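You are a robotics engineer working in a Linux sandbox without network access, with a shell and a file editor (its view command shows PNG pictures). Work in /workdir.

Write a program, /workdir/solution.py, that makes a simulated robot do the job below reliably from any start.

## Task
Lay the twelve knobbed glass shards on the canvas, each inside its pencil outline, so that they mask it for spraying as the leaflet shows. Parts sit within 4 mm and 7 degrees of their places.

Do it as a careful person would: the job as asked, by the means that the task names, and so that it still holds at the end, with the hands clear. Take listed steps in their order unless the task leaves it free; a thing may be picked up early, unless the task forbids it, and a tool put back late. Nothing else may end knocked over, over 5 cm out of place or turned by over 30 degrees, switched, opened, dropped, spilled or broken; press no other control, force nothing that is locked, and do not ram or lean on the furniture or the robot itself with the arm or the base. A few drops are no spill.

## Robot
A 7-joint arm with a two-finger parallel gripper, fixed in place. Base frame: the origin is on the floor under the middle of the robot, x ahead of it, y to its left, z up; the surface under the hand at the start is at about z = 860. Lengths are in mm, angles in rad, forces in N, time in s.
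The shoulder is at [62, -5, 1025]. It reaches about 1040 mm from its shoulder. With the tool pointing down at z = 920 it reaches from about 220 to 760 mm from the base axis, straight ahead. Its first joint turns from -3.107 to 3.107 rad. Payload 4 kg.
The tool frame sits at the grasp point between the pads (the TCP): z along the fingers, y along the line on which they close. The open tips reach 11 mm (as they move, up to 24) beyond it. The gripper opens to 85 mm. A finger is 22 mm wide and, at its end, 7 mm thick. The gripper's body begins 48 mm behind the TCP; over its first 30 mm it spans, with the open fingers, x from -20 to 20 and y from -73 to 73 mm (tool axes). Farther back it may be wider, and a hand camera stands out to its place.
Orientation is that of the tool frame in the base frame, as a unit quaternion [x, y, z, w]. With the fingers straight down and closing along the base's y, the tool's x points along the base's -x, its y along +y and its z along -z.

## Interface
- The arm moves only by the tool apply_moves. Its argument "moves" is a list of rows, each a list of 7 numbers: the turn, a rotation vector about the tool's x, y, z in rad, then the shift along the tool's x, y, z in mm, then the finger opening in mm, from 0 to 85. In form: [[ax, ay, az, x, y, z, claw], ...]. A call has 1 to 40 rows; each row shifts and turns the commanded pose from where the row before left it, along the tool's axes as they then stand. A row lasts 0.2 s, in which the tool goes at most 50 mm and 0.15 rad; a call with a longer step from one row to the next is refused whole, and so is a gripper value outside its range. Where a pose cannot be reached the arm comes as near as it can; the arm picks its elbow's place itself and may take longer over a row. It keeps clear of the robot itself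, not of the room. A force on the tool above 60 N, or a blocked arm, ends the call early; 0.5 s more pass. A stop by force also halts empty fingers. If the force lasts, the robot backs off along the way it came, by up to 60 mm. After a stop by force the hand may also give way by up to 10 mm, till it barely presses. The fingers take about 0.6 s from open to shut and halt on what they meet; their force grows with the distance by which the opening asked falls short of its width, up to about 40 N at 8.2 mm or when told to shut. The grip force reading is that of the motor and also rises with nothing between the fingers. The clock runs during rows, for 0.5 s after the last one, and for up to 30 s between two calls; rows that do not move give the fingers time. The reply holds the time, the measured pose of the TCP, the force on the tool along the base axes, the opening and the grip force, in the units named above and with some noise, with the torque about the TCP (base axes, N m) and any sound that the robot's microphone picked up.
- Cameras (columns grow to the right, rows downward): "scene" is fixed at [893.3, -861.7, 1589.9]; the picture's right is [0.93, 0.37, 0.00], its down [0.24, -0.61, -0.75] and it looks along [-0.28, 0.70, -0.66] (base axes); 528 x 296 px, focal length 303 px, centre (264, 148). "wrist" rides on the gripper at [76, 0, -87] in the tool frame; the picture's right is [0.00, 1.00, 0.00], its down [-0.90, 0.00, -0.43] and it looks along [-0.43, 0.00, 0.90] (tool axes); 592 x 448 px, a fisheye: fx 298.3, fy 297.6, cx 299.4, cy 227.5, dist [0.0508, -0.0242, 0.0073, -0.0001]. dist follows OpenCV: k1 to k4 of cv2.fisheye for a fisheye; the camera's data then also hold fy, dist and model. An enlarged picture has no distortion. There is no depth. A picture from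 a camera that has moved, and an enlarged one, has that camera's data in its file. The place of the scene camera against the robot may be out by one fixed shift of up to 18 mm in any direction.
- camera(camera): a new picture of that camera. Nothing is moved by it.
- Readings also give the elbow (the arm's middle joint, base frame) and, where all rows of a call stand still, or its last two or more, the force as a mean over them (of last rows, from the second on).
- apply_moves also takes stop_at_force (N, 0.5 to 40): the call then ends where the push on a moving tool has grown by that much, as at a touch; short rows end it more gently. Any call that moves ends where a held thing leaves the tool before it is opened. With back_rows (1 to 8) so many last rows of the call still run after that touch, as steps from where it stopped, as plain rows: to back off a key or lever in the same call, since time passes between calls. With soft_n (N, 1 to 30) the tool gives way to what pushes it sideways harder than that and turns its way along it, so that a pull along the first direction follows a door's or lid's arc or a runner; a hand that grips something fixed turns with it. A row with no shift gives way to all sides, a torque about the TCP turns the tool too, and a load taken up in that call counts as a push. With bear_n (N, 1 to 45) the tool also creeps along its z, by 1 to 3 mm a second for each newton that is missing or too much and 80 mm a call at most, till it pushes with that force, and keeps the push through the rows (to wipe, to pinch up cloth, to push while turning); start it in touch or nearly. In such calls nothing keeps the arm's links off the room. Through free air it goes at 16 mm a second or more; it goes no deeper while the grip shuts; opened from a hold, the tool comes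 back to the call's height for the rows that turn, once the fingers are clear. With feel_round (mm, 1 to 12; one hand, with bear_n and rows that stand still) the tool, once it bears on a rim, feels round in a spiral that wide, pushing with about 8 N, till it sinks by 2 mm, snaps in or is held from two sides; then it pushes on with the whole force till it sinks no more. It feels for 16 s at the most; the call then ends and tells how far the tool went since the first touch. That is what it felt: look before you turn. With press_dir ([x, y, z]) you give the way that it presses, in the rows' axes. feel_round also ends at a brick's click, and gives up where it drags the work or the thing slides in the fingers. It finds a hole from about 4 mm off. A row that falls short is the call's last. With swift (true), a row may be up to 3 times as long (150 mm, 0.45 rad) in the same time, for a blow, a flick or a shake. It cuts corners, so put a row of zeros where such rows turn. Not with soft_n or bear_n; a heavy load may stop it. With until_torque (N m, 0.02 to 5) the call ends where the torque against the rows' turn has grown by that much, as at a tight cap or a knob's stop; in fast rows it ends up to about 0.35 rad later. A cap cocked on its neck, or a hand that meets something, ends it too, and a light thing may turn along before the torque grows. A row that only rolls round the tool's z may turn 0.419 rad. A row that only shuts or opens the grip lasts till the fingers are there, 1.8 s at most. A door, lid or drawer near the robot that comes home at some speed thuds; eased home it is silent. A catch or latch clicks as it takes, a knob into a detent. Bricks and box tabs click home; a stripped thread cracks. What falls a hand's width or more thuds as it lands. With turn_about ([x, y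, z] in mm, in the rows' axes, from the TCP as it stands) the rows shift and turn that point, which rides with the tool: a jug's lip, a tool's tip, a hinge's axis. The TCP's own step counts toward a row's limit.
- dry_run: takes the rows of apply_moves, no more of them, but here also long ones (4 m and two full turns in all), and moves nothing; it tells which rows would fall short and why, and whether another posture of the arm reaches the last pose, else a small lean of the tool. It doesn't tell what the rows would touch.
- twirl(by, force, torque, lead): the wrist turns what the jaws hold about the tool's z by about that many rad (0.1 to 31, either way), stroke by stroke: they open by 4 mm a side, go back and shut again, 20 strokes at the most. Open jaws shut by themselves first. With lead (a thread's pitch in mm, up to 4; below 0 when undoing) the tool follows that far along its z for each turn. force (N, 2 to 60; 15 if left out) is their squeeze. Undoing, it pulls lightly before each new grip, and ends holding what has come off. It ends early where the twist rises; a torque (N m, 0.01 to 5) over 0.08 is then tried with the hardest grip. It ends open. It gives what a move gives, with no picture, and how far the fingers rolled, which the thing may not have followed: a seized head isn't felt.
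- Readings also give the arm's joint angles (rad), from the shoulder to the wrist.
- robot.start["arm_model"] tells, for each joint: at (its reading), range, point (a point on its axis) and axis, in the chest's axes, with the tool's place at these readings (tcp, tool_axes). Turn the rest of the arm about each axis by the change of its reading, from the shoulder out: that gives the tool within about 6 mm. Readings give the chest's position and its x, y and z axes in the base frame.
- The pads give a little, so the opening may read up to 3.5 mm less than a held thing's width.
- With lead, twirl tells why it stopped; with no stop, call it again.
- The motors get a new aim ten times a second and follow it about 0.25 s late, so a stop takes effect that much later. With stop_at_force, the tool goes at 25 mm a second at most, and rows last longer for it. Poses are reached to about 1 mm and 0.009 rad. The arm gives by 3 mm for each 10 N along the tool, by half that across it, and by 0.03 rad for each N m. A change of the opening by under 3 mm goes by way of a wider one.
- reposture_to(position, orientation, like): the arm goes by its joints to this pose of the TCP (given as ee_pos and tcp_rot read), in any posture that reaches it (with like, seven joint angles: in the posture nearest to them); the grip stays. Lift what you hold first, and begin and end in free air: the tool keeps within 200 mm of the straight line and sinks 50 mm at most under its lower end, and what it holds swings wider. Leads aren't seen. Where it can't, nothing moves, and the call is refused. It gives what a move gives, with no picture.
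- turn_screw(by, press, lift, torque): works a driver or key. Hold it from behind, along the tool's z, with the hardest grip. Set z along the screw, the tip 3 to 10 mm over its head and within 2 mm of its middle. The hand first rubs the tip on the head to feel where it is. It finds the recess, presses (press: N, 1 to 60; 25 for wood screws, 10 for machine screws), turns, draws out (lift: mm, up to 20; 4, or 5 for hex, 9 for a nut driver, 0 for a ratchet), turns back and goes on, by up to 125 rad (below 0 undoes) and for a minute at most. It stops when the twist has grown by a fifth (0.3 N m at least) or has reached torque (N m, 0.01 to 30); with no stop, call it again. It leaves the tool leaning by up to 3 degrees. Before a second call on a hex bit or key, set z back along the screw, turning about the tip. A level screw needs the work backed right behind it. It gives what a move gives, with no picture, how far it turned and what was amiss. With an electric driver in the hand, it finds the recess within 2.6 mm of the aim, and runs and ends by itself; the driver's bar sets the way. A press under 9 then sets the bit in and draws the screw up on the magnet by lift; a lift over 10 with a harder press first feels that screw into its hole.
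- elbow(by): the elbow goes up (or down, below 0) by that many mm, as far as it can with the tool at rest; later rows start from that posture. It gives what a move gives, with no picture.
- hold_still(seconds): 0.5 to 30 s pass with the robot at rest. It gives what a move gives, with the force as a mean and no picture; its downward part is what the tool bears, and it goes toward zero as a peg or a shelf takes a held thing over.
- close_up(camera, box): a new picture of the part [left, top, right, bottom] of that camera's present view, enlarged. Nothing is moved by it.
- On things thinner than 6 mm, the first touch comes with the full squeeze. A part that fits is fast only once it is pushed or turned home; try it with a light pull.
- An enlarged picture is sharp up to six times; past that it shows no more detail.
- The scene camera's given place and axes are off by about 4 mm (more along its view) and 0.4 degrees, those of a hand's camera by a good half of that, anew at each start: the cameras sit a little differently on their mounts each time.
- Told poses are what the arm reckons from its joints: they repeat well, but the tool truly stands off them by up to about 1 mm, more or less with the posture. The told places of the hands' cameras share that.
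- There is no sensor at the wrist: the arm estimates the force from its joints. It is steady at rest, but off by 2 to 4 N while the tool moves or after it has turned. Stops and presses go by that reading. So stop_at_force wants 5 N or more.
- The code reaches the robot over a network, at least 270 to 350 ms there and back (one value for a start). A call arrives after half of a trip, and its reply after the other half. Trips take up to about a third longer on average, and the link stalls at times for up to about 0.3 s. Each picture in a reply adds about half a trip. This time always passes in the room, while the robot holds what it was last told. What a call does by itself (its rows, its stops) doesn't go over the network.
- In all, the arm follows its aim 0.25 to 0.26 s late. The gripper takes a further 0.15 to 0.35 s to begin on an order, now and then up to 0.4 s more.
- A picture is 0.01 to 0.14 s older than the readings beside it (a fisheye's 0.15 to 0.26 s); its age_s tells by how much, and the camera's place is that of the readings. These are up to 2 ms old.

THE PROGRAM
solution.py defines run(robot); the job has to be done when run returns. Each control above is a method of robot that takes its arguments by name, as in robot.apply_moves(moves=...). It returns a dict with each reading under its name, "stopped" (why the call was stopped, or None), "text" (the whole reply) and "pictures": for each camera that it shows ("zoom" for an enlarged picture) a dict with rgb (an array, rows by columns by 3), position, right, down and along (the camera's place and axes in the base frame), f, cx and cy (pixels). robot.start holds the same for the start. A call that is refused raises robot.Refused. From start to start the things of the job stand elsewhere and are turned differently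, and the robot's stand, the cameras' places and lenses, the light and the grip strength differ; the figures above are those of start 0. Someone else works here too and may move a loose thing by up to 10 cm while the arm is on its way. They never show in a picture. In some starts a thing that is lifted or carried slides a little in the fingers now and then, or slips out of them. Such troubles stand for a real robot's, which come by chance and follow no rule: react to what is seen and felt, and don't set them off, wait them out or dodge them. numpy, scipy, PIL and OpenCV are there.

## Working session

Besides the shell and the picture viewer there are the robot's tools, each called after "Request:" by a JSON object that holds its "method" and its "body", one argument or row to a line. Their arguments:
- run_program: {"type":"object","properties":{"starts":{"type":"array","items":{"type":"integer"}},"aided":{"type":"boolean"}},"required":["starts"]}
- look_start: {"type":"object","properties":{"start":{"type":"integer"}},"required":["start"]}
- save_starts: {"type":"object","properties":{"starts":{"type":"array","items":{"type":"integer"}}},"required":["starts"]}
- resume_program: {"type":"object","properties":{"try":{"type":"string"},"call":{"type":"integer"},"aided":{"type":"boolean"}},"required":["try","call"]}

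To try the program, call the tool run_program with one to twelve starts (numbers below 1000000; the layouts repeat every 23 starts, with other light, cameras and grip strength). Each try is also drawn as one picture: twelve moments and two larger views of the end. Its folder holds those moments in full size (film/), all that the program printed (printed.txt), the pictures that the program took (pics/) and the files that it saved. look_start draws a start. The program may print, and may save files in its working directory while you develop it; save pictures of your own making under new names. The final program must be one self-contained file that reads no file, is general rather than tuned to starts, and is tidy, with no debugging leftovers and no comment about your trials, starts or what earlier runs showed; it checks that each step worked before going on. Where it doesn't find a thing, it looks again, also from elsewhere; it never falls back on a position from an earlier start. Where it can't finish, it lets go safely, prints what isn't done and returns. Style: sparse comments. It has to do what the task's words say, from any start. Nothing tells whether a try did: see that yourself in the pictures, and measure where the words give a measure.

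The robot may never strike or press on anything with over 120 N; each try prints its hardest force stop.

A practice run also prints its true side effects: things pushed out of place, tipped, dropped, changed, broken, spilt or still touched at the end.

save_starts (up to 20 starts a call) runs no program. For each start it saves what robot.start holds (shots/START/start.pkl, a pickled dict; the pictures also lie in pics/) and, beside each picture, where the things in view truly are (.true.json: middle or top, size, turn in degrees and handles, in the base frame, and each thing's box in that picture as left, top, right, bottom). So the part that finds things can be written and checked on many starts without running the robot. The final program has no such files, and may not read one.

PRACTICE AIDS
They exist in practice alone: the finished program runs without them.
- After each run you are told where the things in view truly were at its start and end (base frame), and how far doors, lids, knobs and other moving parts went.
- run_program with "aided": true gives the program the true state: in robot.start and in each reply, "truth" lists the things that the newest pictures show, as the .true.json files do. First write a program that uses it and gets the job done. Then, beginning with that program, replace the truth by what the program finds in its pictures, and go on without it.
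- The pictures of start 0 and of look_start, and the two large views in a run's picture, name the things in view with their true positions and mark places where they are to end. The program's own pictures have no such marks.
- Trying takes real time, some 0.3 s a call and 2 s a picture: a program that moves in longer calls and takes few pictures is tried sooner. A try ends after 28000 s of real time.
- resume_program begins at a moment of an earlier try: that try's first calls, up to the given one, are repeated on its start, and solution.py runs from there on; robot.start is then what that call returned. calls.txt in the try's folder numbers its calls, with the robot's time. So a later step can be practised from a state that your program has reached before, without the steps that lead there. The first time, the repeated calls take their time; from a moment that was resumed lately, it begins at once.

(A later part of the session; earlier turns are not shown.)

Request:
{"method": "run_program", "body": {
  "starts": [49,60,61,63,64,65,66,67,1001,2002,3003,4004]
}}

```text
start 49: the program ran to its end; ended at 535 s after 295 calls; force stops 0; side effects: none; picture: runs/010_start49/film.png
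truly, at the start (base frame, mm): knobbed shard middle [524.0, -389.0, 878.0], turned 34.0 degrees; knobbed shard middle [576.0, -523.0, 878.0], turned 58.0 degrees; knobbed shard middle [653.0, -352.0, 878.0], turned 45.0 degrees; knobbed shard middle [476.0, -515.0, 878.0], turned 127.0 degrees; knobbed shard middle [656.0, -469.0, 878.0], turned 135.0 degrees; knobbed shard middle [480.0, -338.0, 878.0], turned 38.0 degrees; knobbed shard middle [684.0, 262.0, 878.0], turned 11.0 degrees; knobbed shard middle [487.0, 162.0, 878.0], turned 167.0 degrees; knobbed shard middle [584.0, 92.0, 878.0], turned 68.0 degrees; knobbed shard middle [579.0, 253.0, 878.0], turned 173.0 degrees; knobbed shard middle [726.0, -206.0, 872.0], turned -170.0 degrees; knobbed shard middle [681.0, 80.0, 878.0], turned -76.0 degrees; shard mask leaflet middle [330.0, -130.0, 993.0], turned 90.0 degrees; penciled canvas middle [565.0, -130.0, 877.0], turned 90.0 degrees; shard board middle [560.0, 175.0, 863.0], turned 90.0 degrees
truly, at the end (base frame, mm): knobbed shard middle [609.0, -190.0, 904.0], turned 90.0 degrees; knobbed shard middle [602.0, -48.0, 904.0], turned 91.0 degrees; knobbed shard middle [591.0, -217.0, 904.0], turned 90.0 degrees; knobbed shard middle [630.0, -77.0, 904.0], turned 90.0 degrees; knobbed shard middle [580.0, -98.0, 904.0], turned 90.0 degrees; knobbed shard middle [572.0, -171.0, 904.0], turned 92.0 degrees; knobbed shard middle [515.0, -54.0, 904.0], turned 90.0 degrees; knobbed shard middle [511.0, -205.0, 904.0], turned 90.0 degrees; knobbed shard middle [518.0, -123.0, 904.0], turned 90.0 degrees; knobbed shard middle [536.0, -102.0, 904.0], turned 89.0 degrees; knobbed shard middle [536.0, -170.0, 904.0], turned 90.0 degrees; knobbed shard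 middle [592.0, -111.0, 904.0], turned 90.0 degrees; penciled canvas middle [565.0, -130.0, 877.0], turned 90.0 degrees; shard mask leaflet middle [330.0, -130.0, 993.0], turned 90.0 degrees; shard board middle [560.0, 175.0, 863.0], turned 90.0 degrees; shard board middle [560.0, -435.0, 863.0], turned 90.0 degrees
truly, parts that move: spray nozzle slides from 0 (shut) to 3 (open) mm: -0 at the start, -0 to -0 on the way, -0 at the end
All twelve shards lie inside their outlines.

start 60: the program ran to its end; ended at 530 s after 291 calls; force stops 0; side effects: none; picture: runs/010_start60/film.png
truly, at the start (base frame, mm): knobbed shard middle [542.0, -386.0, 878.0], turned 31.0 degrees; knobbed shard middle [587.0, -521.0, 878.0], turned 56.0 degrees; knobbed shard middle [672.0, -354.0, 878.0], turned 43.0 degrees; knobbed shard middle [488.0, -509.0, 878.0], turned 124.0 degrees; knobbed shard middle [669.0, -471.0, 878.0], turned 132.0 degrees; knobbed shard middle [732.0, -179.0, 872.0], turned 84.0 degrees; knobbed shard middle [680.0, 243.0, 878.0], turned 48.0 degrees; knobbed shard middle [744.0, 49.0, 872.0], turned -11.0 degrees; knobbed shard middle [584.0, 92.0, 878.0], turned 68.0 degrees; knobbed shard middle [454.0, 168.0, 878.0], turned -161.0 degrees; knobbed shard middle [468.0, 68.0, 878.0], turned 165.0 degrees; knobbed shard middle [500.0, 283.0, 878.0], turned -106.0 degrees; shard mask leaflet middle [330.0, -130.0, 993.0], turned 90.0 degrees; penciled canvas middle [565.0, -130.0, 877.0], turned 90.0 degrees
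truly, at the end (base frame, mm): knobbed shard middle [609.0, -190.0, 904.0], turned 90.0 degrees; knobbed shard middle [602.0, -48.0, 904.0], turned 91.0 degrees; knobbed shard middle [590.0, -218.0, 904.0], turned 90.0 degrees; knobbed shard middle [629.0, -78.0, 904.0], turned 91.0 degrees; knobbed shard middle [578.0, -99.0, 904.0], turned 89.0 degrees; knobbed shard middle [571.0, -171.0, 904.0], turned 91.0 degrees; knobbed shard middle [515.0, -55.0, 904.0], turned 90.0 degrees; knobbed shard middle [510.0, -205.0, 904.0], turned 90.0 degrees; knobbed shard middle [519.0, -122.0, 904.0], turned 90.0 degrees; knobbed shard middle [535.0, -102.0, 904.0], turned 89.0 degrees; knobbed shard middle [535.0, -171.0, 904.0], turned 89.0 degrees; knobbed shard middle [591.0, -112.0, 904.0], turned 90.0 degrees; penciled canvas middle [565.0, -130.0, 877.0], turned 90.0 degrees; shard mask leaflet middle [330.0, -130.0, 993.0], turned 90.0 degrees; shard board middle [560.0, 175.0, 863.0], turned 90.0 degrees; shard board middle [576.0, -433.0, 863.0], turned 87.0 degrees
truly, parts that move: spray nozzle slides from 0 (shut) to 3 (open) mm: -0 at the start, -0 to -0 on the way, -0 at the end
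All twelve shards lie inside their outlines.

start 61: the program ran to its end; ended at 661 s after 358 calls; force stops 0; side effects: none; picture: runs/010_start61/film.png
truly, at the start (base frame, mm): knobbed shard middle [524.0, -389.0, 878.0], turned 34.0 degrees; knobbed shard middle [576.0, -523.0, 878.0], turned 58.0 degrees; knobbed shard middle [684.0, -323.0, 878.0], turned 84.0 degrees; knobbed shard middle [476.0, -515.0, 878.0], turned 127.0 degrees; knobbed shard middle [656.0, -469.0, 878.0], turned 135.0 degrees; knobbed shard middle [371.0, -404.0, 872.0], turned 131.0 degrees; knobbed shard middle [667.0, 231.0, 878.0], turned 139.0 degrees; knobbed shard middle [487.0, 162.0, 878.0], turned 167.0 degrees; knobbed shard middle [584.0, 92.0, 878.0], turned 68.0 degrees; knobbed shard middle [496.0, 328.0, 876.0], turned 68.0 degrees; knobbed shard middle [330.0, 206.0, 872.0], turned 60.0 degrees; knobbed shard middle [694.0, 92.0, 877.0], turned -126.0 degrees; shard mask leaflet middle [330.0, -130.0, 993.0], turned 90.0 degrees; penciled canvas middle [565.0, -130.0, 877.0], turned 90.0 degrees; shard board middle [560.0, -435.0, 863.0], turned 90.0 degrees
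truly, at the end (base frame, mm): knobbed shard middle [609.0, -190.0, 904.0], turned 90.0 degrees; knobbed shard middle [602.0, -48.0, 904.0], turned 89.0 degrees; knobbed shard middle [590.0, -216.0, 904.0], turned 90.0 degrees; knobbed shard middle [629.0, -78.0, 904.0], turned 90.0 degrees; knobbed shard middle [579.0, -99.0, 904.0], turned 90.0 degrees; knobbed shard middle [571.0, -171.0, 904.0], turned 90.0 degrees; knobbed shard middle [516.0, -54.0, 904.0], turned 90.0 degrees; knobbed shard middle [511.0, -204.0, 904.0], turned 90.0 degrees; knobbed shard middle [518.0, -123.0, 904.0], turned 90.0 degrees; knobbed shard middle [535.0, -101.0, 904.0], turned 90.0 degrees; knobbed shard middle [534.0, -172.0, 904.0], turned 90.0 degrees; knobbed shard middle [591.0, -111.0, 904.0], turned 91.0 degrees; penciled canvas middle [565.0, -130.0, 877.0], turned 90.0 degrees; shard mask leaflet middle [330.0, -130.0, 993.0], turned 90.0 degrees; shard board middle [560.0, 175.0, 863.0], turned 90.0 degrees; shard board middle [560.0, -435.0, 863.0], turned 90.0 degrees
truly, parts that move: spray nozzle slides from 0 (shut) to 3 (open) mm: -0 at the start, -0 to -0 on the way, -0 at the end
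All twelve shards lie inside their outlines.

start 63: the program ran to its end; ended at 583 s after 312 calls; force stops 0; side effects: none; picture: runs/010_start63/film.png
truly, at the start (base frame, mm): knobbed shard middle [524.0, -339.0, 878.0], turned 34.0 degrees; knobbed shard middle [576.0, -473.0, 878.0], turned 58.0 degrees; knobbed shard middle [653.0, -302.0, 878.0], turned 45.0 degrees; knobbed shard middle [476.0, -465.0, 878.0], turned 127.0 degrees; knobbed shard middle [656.0, -419.0, 878.0], turned 135.0 degrees; knobbed shard middle [341.0, -364.0, 872.0], turned 33.0 degrees; knobbed shard middle [690.0, 297.0, 877.0], turned -77.0 degrees; knobbed shard middle [332.0, 275.0, 872.0], turned 107.0 degrees; knobbed shard middle [601.0, 136.0, 878.0], turned 160.0 degrees; knobbed shard middle [540.0, 353.0, 878.0], turned -81.0 degrees; knobbed shard middle [388.0, 178.0, 872.0], turned 13.0 degrees; knobbed shard middle [464.0, 299.0, 878.0], turned 111.0 degrees; shard mask leaflet middle [330.0, -80.0, 993.0], turned 90.0 degrees; penciled canvas middle [565.0, -80.0, 877.0], turned 90.0 degrees; shard board middle [560.0, -385.0, 863.0], turned 90.0 degrees
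truly, at the end (base frame, mm): knobbed shard middle [609.0, -139.0, 904.0], turned 90.0 degrees; knobbed shard middle [603.0, 3.0, 904.0], turned 90.0 degrees; knobbed shard middle [591.0, -167.0, 904.0], turned 91.0 degrees; knobbed shard middle [630.0, -28.0, 904.0], turned 90.0 degrees; knobbed shard middle [579.0, -47.0, 904.0], turned 89.0 degrees; knobbed shard middle [571.0, -121.0, 904.0], turned 91.0 degrees; knobbed shard middle [516.0, -4.0, 904.0], turned 90.0 degrees; knobbed shard middle [511.0, -154.0, 904.0], turned 90.0 degrees; knobbed shard middle [518.0, -72.0, 904.0], turned 89.0 degrees; knobbed shard middle [535.0, -52.0, 904.0], turned 89.0 degrees; knobbed shard middle [535.0, -121.0, 904.0], turned 90.0 degrees; knobbed shard middle [592.0, -61.0, 904.0], turned 90.0 degrees; penciled canvas middle [565.0, -80.0, 877.0], turned 90.0 degrees; shard mask leaflet middle [330.0, -80.0, 993.0], turned 90.0 degrees; shard board middle [560.0, 225.0, 863.0], turned 90.0 degrees; shard board middle [560.0, -385.0, 863.0], turned 90.0 degrees
truly, parts that move: spray nozzle slides from 0 (shut) to 3 (open) mm: -0 at the start, -0 to -0 on the way, -0 at the end
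All twelve shards lie inside their outlines.

start 64: the program ran to its end; ended at 638 s after 315 calls; force stops 0; side effects: none; picture: runs/010_start64/film.png
truly, at the start (base frame, mm): knobbed shard middle [530.0, -378.0, 878.0], turned -89.0 degrees; knobbed shard middle [576.0, -523.0, 878.0], turned 58.0 degrees; knobbed shard middle [717.0, -354.0, 875.0], turned -13.0 degrees; knobbed shard middle [476.0, -515.0, 878.0], turned 127.0 degrees; knobbed shard middle [736.0, -493.0, 872.0], turned 68.0 degrees; knobbed shard middle [383.0, -479.0, 872.0], turned -81.0 degrees; knobbed shard middle [658.0, 225.0, 878.0], turned 128.0 degrees; knobbed shard middle [466.0, 171.0, 878.0], turned -105.0 degrees; knobbed shard middle [584.0, 92.0, 878.0], turned 68.0 degrees; knobbed shard middle [537.0, 309.0, 878.0], turned -63.0 degrees; knobbed shard middle [355.0, 191.0, 872.0], turned -115.0 degrees; knobbed shard middle [441.0, 268.0, 878.0], turned 19.0 degrees; shard mask leaflet middle [330.0, -130.0, 993.0], turned 90.0 degrees; penciled canvas middle [565.0, -130.0, 877.0], turned 90.0 degrees; shard board middle [560.0, 175.0, 863.0], turned 90.0 degrees; shard board middle [560.0, -435.0, 863.0], turned 90.0 degrees
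truly, at the end (base frame, mm): knobbed shard middle [608.0, -189.0, 904.0], turned 90.0 degrees; knobbed shard middle [603.0, -47.0, 904.0], turned 90.0 degrees; knobbed shard middle [590.0, -217.0, 904.0], turned 90.0 degrees; knobbed shard middle [630.0, -77.0, 904.0], turned 90.0 degrees; knobbed shard middle [579.0, -99.0, 904.0], turned 90.0 degrees; knobbed shard middle [571.0, -170.0, 904.0], turned 91.0 degrees; knobbed shard middle [516.0, -53.0, 904.0], turned 90.0 degrees; knobbed shard middle [510.0, -204.0, 904.0], turned 90.0 degrees; knobbed shard middle [519.0, -122.0, 904.0], turned 90.0 degrees; knobbed shard middle [537.0, -101.0, 904.0], turned 90.0 degrees; knobbed shard middle [535.0, -169.0, 904.0], turned 91.0 degrees; knobbed shard middle [592.0, -111.0, 904.0], turned 91.0 degrees; penciled canvas middle [565.0, -130.0, 877.0], turned 90.0 degrees; shard mask leaflet middle [330.0, -130.0, 993.0], turned 90.0 degrees; shard board middle [560.0, 175.0, 863.0], turned 90.0 degrees; shard board middle [560.0, -435.0, 863.0], turned 90.0 degrees
truly, parts that move: spray nozzle slides from 0 (shut) to 3 (open) mm: -0 at the start, -0 to -0 on the way, -0 at the end
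Trying again: the shard is not where it was.
All twelve shards lie inside their outlines.

start 65: the program ran to its end; ended at 604 s after 324 calls; force stops 0; side effects: none; picture: runs/010_start65/film.png
truly, at the start (base frame, mm): knobbed shard middle [524.0, -389.0, 878.0], turned 34.0 degrees; knobbed shard middle [576.0, -523.0, 878.0], turned 58.0 degrees; knobbed shard middle [710.0, -347.0, 876.0], turned 66.0 degrees; knobbed shard middle [476.0, -515.0, 878.0], turned 127.0 degrees; knobbed shard middle [698.0, -476.0, 876.0], turned -11.0 degrees; knobbed shard middle [351.0, -422.0, 872.0], turned -86.0 degrees; knobbed shard middle [636.0, 248.0, 878.0], turned -97.0 degrees; knobbed shard middle [487.0, 162.0, 878.0], turned 167.0 degrees; knobbed shard middle [605.0, 92.0, 878.0], turned -179.0 degrees; knobbed shard middle [525.0, 255.0, 878.0], turned 48.0 degrees; knobbed shard middle [736.0, 29.0, 872.0], turned 115.0 degrees; knobbed shard middle [464.0, 249.0, 878.0], turned 111.0 degrees; shard mask leaflet middle [330.0, -130.0, 993.0], turned 90.0 degrees; penciled canvas middle [565.0, -130.0, 877.0], turned 90.0 degrees; shard board middle [560.0, 175.0, 863.0], turned 90.0 degrees
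truly, at the end (base frame, mm): knobbed shard middle [609.0, -191.0, 904.0], turned 90.0 degrees; knobbed shard middle [602.0, -49.0, 904.0], turned 90.0 degrees; knobbed shard middle [590.0, -217.0, 904.0], turned 90.0 degrees; knobbed shard middle [630.0, -78.0, 904.0], turned 90.0 degrees; knobbed shard middle [578.0, -99.0, 904.0], turned 90.0 degrees; knobbed shard middle [571.0, -171.0, 904.0], turned 89.0 degrees; knobbed shard middle [517.0, -54.0, 904.0], turned 90.0 degrees; knobbed shard middle [510.0, -204.0, 904.0], turned 90.0 degrees; knobbed shard middle [518.0, -123.0, 904.0], turned 89.0 degrees; knobbed shard middle [536.0, -102.0, 904.0], turned 90.0 degrees; knobbed shard middle [535.0, -171.0, 904.0], turned 90.0 degrees; knobbed shard middle [591.0, -112.0, 904.0], turned 90.0 degrees; penciled canvas middle [565.0, -130.0, 877.0], turned 90.0 degrees; shard mask leaflet middle [330.0, -130.0, 993.0], turned 90.0 degrees; shard board middle [560.0, 175.0, 863.0], turned 90.0 degrees; shard board middle [560.0, -435.0, 863.0], turned 90.0 degrees
truly, parts that move: spray nozzle slides from 0 (shut) to 3 (open) mm: -0 at the start, -0 to -0 on the way, -0 at the end
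Trying again: the shard is not where it was.
All twelve shards lie inside their outlines.

start 66: the program ran to its end; ended at 574 s after 293 calls; force stops 0; side effects: none; picture: runs/010_start66/film.png
truly, at the start (base frame, mm): knobbed shard middle [533.0, -388.0, 878.0], turned 34.0 degrees; knobbed shard middle [585.0, -521.0, 878.0], turned 59.0 degrees; knobbed shard middle [715.0, -337.0, 876.0], turned 105.0 degrees; knobbed shard middle [446.0, -532.0, 878.0], turned -156.0 degrees; knobbed shard middle [730.0, -223.0, 872.0], turned -120.0 degrees; knobbed shard middle [384.0, -445.0, 872.0], turned 89.0 degrees; knobbed shard middle [660.0, 236.0, 878.0], turned -162.0 degrees; knobbed shard middle [487.0, 162.0, 878.0], turned 167.0 degrees; knobbed shard middle [340.0, 230.0, 872.0], turned -81.0 degrees; knobbed shard middle [525.0, 255.0, 878.0], turned 48.0 degrees; knobbed shard middle [591.0, 133.0, 878.0], turned 109.0 degrees; knobbed shard middle [464.0, 249.0, 878.0], turned 111.0 degrees; shard mask leaflet middle [330.0, -130.0, 993.0], turned 90.0 degrees; penciled canvas middle [565.0, -130.0, 877.0], turned 90.0 degrees; shard board middle [560.0, 175.0, 863.0], turned 90.0 degrees
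truly, at the end (base frame, mm): knobbed shard middle [609.0, -191.0, 904.0], turned 90.0 degrees; knobbed shard middle [602.0, -47.0, 904.0], turned 89.0 degrees; knobbed shard middle [589.0, -216.0, 904.0], turned 90.0 degrees; knobbed shard middle [629.0, -79.0, 904.0], turned 89.0 degrees; knobbed shard middle [578.0, -98.0, 904.0], turned 91.0 degrees; knobbed shard middle [570.0, -172.0, 904.0], turned 90.0 degrees; knobbed shard middle [516.0, -54.0, 904.0], turned 91.0 degrees; knobbed shard middle [510.0, -205.0, 904.0], turned 90.0 degrees; knobbed shard middle [517.0, -123.0, 904.0], turned 90.0 degrees; knobbed shard middle [536.0, -101.0, 904.0], turned 90.0 degrees; knobbed shard middle [534.0, -171.0, 904.0], turned 90.0 degrees; knobbed shard middle [591.0, -111.0, 904.0], turned 90.0 degrees; penciled canvas middle [565.0, -130.0, 877.0], turned 90.0 degrees; shard mask leaflet middle [330.0, -130.0, 993.0], turned 90.0 degrees; shard board middle [560.0, 175.0, 863.0], turned 90.0 degrees; shard board middle [569.0, -433.0, 863.0], turned 90.0 degrees
truly, parts that move: spray nozzle slides from 0 (shut) to 3 (open) mm: -0 at the start, -0 to -0 on the way, -0 at the end
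All twelve shards lie inside their outlines.

start 67: the program ran to its end; ended at 615 s after 327 calls; force stops 0; side effects: none; picture: runs/010_start67/film.png
truly, at the start (base frame, mm): knobbed shard middle [524.0, -389.0, 878.0], turned 34.0 degrees; knobbed shard middle [576.0, -523.0, 878.0], turned 58.0 degrees; knobbed shard middle [700.0, -401.0, 876.0], turned 72.0 degrees; knobbed shard middle [476.0, -515.0, 878.0], turned 127.0 degrees; knobbed shard middle [731.0, -499.0, 872.0], turned -20.0 degrees; knobbed shard middle [480.0, -338.0, 878.0], turned 38.0 degrees; knobbed shard middle [696.0, 237.0, 877.0], turned -122.0 degrees; knobbed shard middle [452.0, 156.0, 878.0], turned -18.0 degrees; knobbed shard middle [709.0, 95.0, 877.0], turned -57.0 degrees; knobbed shard middle [525.0, 255.0, 878.0], turned 48.0 degrees; knobbed shard middle [532.0, 72.0, 878.0], turned 172.0 degrees; knobbed shard middle [434.0, 314.0, 878.0], turned 1.0 degrees; shard mask leaflet middle [330.0, -130.0, 993.0], turned 90.0 degrees; penciled canvas middle [565.0, -130.0, 877.0], turned 90.0 degrees; shard board middle [560.0, 175.0, 863.0], turned 90.0 degrees
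truly, at the end (base frame, mm): knobbed shard middle [608.0, -189.0, 904.0], turned 90.0 degrees; knobbed shard middle [603.0, -48.0, 904.0], turned 90.0 degrees; knobbed shard middle [588.0, -217.0, 904.0], turned 90.0 degrees; knobbed shard middle [629.0, -77.0, 904.0], turned 92.0 degrees; knobbed shard middle [578.0, -99.0, 904.0], turned 90.0 degrees; knobbed shard middle [572.0, -171.0, 904.0], turned 90.0 degrees; knobbed shard middle [516.0, -54.0, 904.0], turned 90.0 degrees; knobbed shard middle [510.0, -204.0, 904.0], turned 90.0 degrees; knobbed shard middle [518.0, -122.0, 904.0], turned 90.0 degrees; knobbed shard middle [537.0, -101.0, 904.0], turned 91.0 degrees; knobbed shard middle [534.0, -170.0, 904.0], turned 89.0 degrees; knobbed shard middle [591.0, -110.0, 904.0], turned 90.0 degrees; penciled canvas middle [565.0, -130.0, 877.0], turned 90.0 degrees; shard mask leaflet middle [330.0, -130.0, 993.0], turned 90.0 degrees; shard board middle [560.0, 175.0, 863.0], turned 90.0 degrees; shard board middle [560.0, -435.0, 863.0], turned 90.0 degrees
truly, parts that move: spray nozzle slides from 0 (shut) to 3 (open) mm: -0 at the start, -0 to -0 on the way, -0 at the end
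All twelve shards lie inside their outlines.

start 1001: the program ran to its end; ended at 691 s after 366 calls; force stops 0; side effects: none; picture: runs/010_start1001/film.png
truly, at the start (base frame, mm): knobbed shard middle [565.0, -370.0, 878.0], turned 175.0 degrees; knobbed shard middle [576.0, -523.0, 878.0], turned 58.0 degrees; knobbed shard middle [707.0, -365.0, 876.0], turned -119.0 degrees; knobbed shard middle [476.0, -515.0, 878.0], turned 126.0 degrees; knobbed shard middle [692.0, -473.0, 877.0], turned -8.0 degrees; knobbed shard middle [363.0, -484.0, 872.0], turned -147.0 degrees; knobbed shard middle [644.0, 254.0, 878.0], turned 149.0 degrees; knobbed shard middle [355.0, 163.0, 872.0], turned 177.0 degrees; knobbed shard middle [597.0, 121.0, 878.0], turned -134.0 degrees; knobbed shard middle [525.0, 255.0, 878.0], turned 48.0 degrees; knobbed shard middle [468.0, 68.0, 878.0], turned 165.0 degrees; knobbed shard middle [464.0, 249.0, 878.0], turned 111.0 degrees; shard mask leaflet middle [330.0, -130.0, 993.0], turned 90.0 degrees; penciled canvas middle [565.0, -130.0, 877.0], turned 90.0 degrees
truly, at the end (base frame, mm): knobbed shard middle [608.0, -189.0, 904.0], turned 90.0 degrees; knobbed shard middle [603.0, -48.0, 904.0], turned 90.0 degrees; knobbed shard middle [590.0, -218.0, 904.0], turned 90.0 degrees; knobbed shard middle [630.0, -79.0, 904.0], turned 89.0 degrees; knobbed shard middle [578.0, -99.0, 904.0], turned 90.0 degrees; knobbed shard middle [572.0, -171.0, 904.0], turned 90.0 degrees; knobbed shard middle [515.0, -54.0, 904.0], turned 90.0 degrees; knobbed shard middle [510.0, -205.0, 904.0], turned 90.0 degrees; knobbed shard middle [518.0, -124.0, 904.0], turned 89.0 degrees; knobbed shard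 middle [536.0, -102.0, 904.0], turned 90.0 degrees; knobbed shard middle [534.0, -172.0, 904.0], turned 89.0 degrees; knobbed shard middle [592.0, -111.0, 904.0], turned 90.0 degrees; penciled canvas middle [565.0, -130.0, 877.0], turned 90.0 degrees; shard mask leaflet middle [330.0, -130.0, 993.0], turned 90.0 degrees; shard board middle [560.0, 175.0, 863.0], turned 90.0 degrees; shard board middle [560.0, -435.0, 863.0], turned 90.0 degrees
truly, parts that move: spray nozzle slides from 0 (shut) to 3 (open) mm: -0 at the start, -0 to -0 on the way, -0 at the end
All twelve shards lie inside their outlines.

start 2002: the program ran to its end; ended at 643 s after 351 calls; force stops 0; side effects: none; picture: runs/010_start2002/film.png
truly, at the start (base frame, mm): knobbed shard middle [524.0, -390.0, 878.0], turned 34.0 degrees; knobbed shard middle [576.0, -523.0, 878.0], turned 58.0 degrees; knobbed shard middle [653.0, -352.0, 878.0], turned 45.0 degrees; knobbed shard middle [476.0, -515.0, 878.0], turned 126.0 degrees; knobbed shard middle [655.0, -469.0, 878.0], turned 135.0 degrees; knobbed shard middle [363.0, -431.0, 872.0], turned -174.0 degrees; knobbed shard middle [678.0, 210.0, 878.0], turned -169.0 degrees; knobbed shard middle [487.0, 162.0, 878.0], turned 167.0 degrees; knobbed shard middle [663.0, 100.0, 878.0], turned -168.0 degrees; knobbed shard middle [531.0, 316.0, 878.0], turned 129.0 degrees; knobbed shard middle [468.0, 68.0, 878.0], turned 165.0 degrees; knobbed shard middle [419.0, 256.0, 876.0], turned -179.0 degrees; shard mask leaflet middle [330.0, -130.0, 993.0], turned 90.0 degrees; shard board middle [560.0, -435.0, 863.0], turned 90.0 degrees; penciled canvas middle [565.0, -130.0, 877.0], turned 90.0 degrees
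truly, at the end (base frame, mm): knobbed shard middle [608.0, -190.0, 904.0], turned 90.0 degrees; knobbed shard middle [604.0, -47.0, 904.0], turned 91.0 degrees; knobbed shard middle [589.0, -217.0, 904.0], turned 90.0 degrees; knobbed shard middle [629.0, -79.0, 904.0], turned 90.0 degrees; knobbed shard middle [579.0, -99.0, 904.0], turned 90.0 degrees; knobbed shard middle [572.0, -172.0, 904.0], turned 89.0 degrees; knobbed shard middle [516.0, -55.0, 904.0], turned 90.0 degrees; knobbed shard middle [510.0, -204.0, 904.0], turned 90.0 degrees; knobbed shard middle [518.0, -123.0, 904.0], turned 90.0 degrees; knobbed shard middle [536.0, -101.0, 904.0], turned 89.0 degrees; knobbed shard middle [535.0, -171.0, 904.0], turned 90.0 degrees; knobbed shard middle [591.0, -112.0, 904.0], turned 88.0 degrees; penciled canvas middle [565.0, -130.0, 877.0], turned 90.0 degrees; shard mask leaflet middle [330.0, -130.0, 993.0], turned 90.0 degrees; shard board middle [560.0, 175.0, 863.0], turned 90.0 degrees; shard board middle [560.0, -435.0, 863.0], turned 90.0 degrees
truly, parts that move: spray nozzle slides from 0 (shut) to 3 (open) mm: -0 at the start, -0 to -0 on the way, -0 at the end
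Trying again: the shard is not where it was.
All twelve shards lie inside their outlines.

start 3003: the program ran to its end; ended at 613 s after 321 calls; force stops 0; side effects: none; picture: runs/010_start3003/film.png
truly, at the start (base frame, mm): knobbed shard middle [494.0, -359.0, 878.0], turned -81.0 degrees; knobbed shard middle [576.0, -523.0, 878.0], turned 58.0 degrees; knobbed shard middle [734.0, -415.0, 874.0], turned 64.0 degrees; knobbed shard middle [476.0, -515.0, 878.0], turned 127.0 degrees; knobbed shard middle [357.0, -411.0, 872.0], turned 18.0 degrees; knobbed shard middle [733.0, -263.0, 872.0], turned 59.0 degrees; knobbed shard middle [699.0, 259.0, 876.0], turned 150.0 degrees; knobbed shard middle [371.0, 146.0, 872.0], turned -25.0 degrees; knobbed shard middle [584.0, 92.0, 878.0], turned 68.0 degrees; knobbed shard middle [524.0, 281.0, 878.0], turned 132.0 degrees; knobbed shard middle [697.0, 59.0, 876.0], turned -16.0 degrees; knobbed shard middle [685.0, 152.0, 878.0], turned 102.0 degrees; shard board middle [560.0, 175.0, 863.0], turned 90.0 degrees; webbing spray can middle [653.0, 378.0, 929.0], turned 127.0 degrees; shard mask leaflet middle [330.0, -130.0, 993.0], turned 90.0 degrees; spray can cap middle [480.0, 585.0, 1034.0], turned 75.0 degrees
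truly, at the end (base frame, mm): knobbed shard middle [608.0, -189.0, 904.0], turned 90.0 degrees; knobbed shard middle [603.0, -48.0, 904.0], turned 90.0 degrees; knobbed shard middle [589.0, -217.0, 904.0], turned 89.0 degrees; knobbed shard middle [629.0, -78.0, 904.0], turned 90.0 degrees; knobbed shard middle [579.0, -99.0, 904.0], turned 90.0 degrees; knobbed shard middle [571.0, -171.0, 904.0], turned 89.0 degrees; knobbed shard middle [516.0, -53.0, 904.0], turned 90.0 degrees; knobbed shard middle [511.0, -204.0, 904.0], turned 89.0 degrees; knobbed shard middle [519.0, -122.0, 904.0], turned 90.0 degrees; knobbed shard middle [536.0, -101.0, 904.0], turned 89.0 degrees; knobbed shard middle [535.0, -170.0, 904.0], turned 89.0 degrees; knobbed shard middle [591.0, -112.0, 904.0], turned 89.0 degrees; penciled canvas middle [565.0, -130.0, 877.0], turned 90.0 degrees; shard mask leaflet middle [330.0, -130.0, 993.0], turned 90.0 degrees; shard board middle [560.0, 175.0, 863.0], turned 90.0 degrees; shard board middle [560.0, -435.0, 863.0], turned 90.0 degrees
truly, parts that move: spray nozzle slides from 0 (shut) to 3 (open) mm: -0 at the start, -0 to -0 on the way, -0 at the end
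All twelve shards lie inside their outlines.

start 4004: the program ran to its end; ended at 592 s after 318 calls; force stops 0; side effects: none; picture: runs/010_start4004/film.png
truly, at the start (base frame, mm): knobbed shard middle [524.0, -389.0, 878.0], turned 34.0 degrees; knobbed shard middle [576.0, -523.0, 878.0], turned 58.0 degrees; knobbed shard middle [741.0, -225.0, 872.0], turned -20.0 degrees; knobbed shard middle [476.0, -515.0, 878.0], turned 127.0 degrees; knobbed shard middle [714.0, -497.0, 873.0], turned 124.0 degrees; knobbed shard middle [480.0, -338.0, 878.0], turned 38.0 degrees; knobbed shard middle [651.0, 214.0, 878.0], turned -72.0 degrees; knobbed shard middle [714.0, 96.0, 875.0], turned 55.0 degrees; knobbed shard middle [584.0, 92.0, 878.0], turned 68.0 degrees; knobbed shard middle [525.0, 255.0, 878.0], turned 48.0 degrees; knobbed shard middle [478.0, 150.0, 878.0], turned 131.0 degrees; knobbed shard middle [464.0, 249.0, 878.0], turned 111.0 degrees; shard mask leaflet middle [330.0, -130.0, 993.0], turned 90.0 degrees
truly, at the end (base frame, mm): knobbed shard middle [610.0, -190.0, 904.0], turned 90.0 degrees; knobbed shard middle [602.0, -48.0, 904.0], turned 90.0 degrees; knobbed shard middle [590.0, -218.0, 904.0], turned 90.0 degrees; knobbed shard middle [629.0, -79.0, 904.0], turned 90.0 degrees; knobbed shard middle [579.0, -99.0, 904.0], turned 90.0 degrees; knobbed shard middle [572.0, -171.0, 904.0], turned 91.0 degrees; knobbed shard middle [517.0, -55.0, 904.0], turned 91.0 degrees; knobbed shard middle [509.0, -205.0, 904.0], turned 90.0 degrees; knobbed shard middle [519.0, -123.0, 904.0], turned 90.0 degrees; knobbed shard middle [537.0, -102.0, 904.0], turned 90.0 degrees; knobbed shard middle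 [535.0, -171.0, 904.0], turned 91.0 degrees; knobbed shard middle [592.0, -112.0, 904.0], turned 90.0 degrees; penciled canvas middle [565.0, -130.0, 877.0], turned 90.0 degrees; shard mask leaflet middle [330.0, -130.0, 993.0], turned 90.0 degrees; shard board middle [560.0, 175.0, 863.0], turned 90.0 degrees; shard board middle [560.0, -435.0, 863.0], turned 90.0 degrees
truly, parts that move: spray nozzle slides from 0 (shut) to 3 (open) mm: -0 at the start, -0 to -0 on the way, -0 at the end
Trying again: the shard is not where it was.
All twelve shards lie inside their outlines.
```

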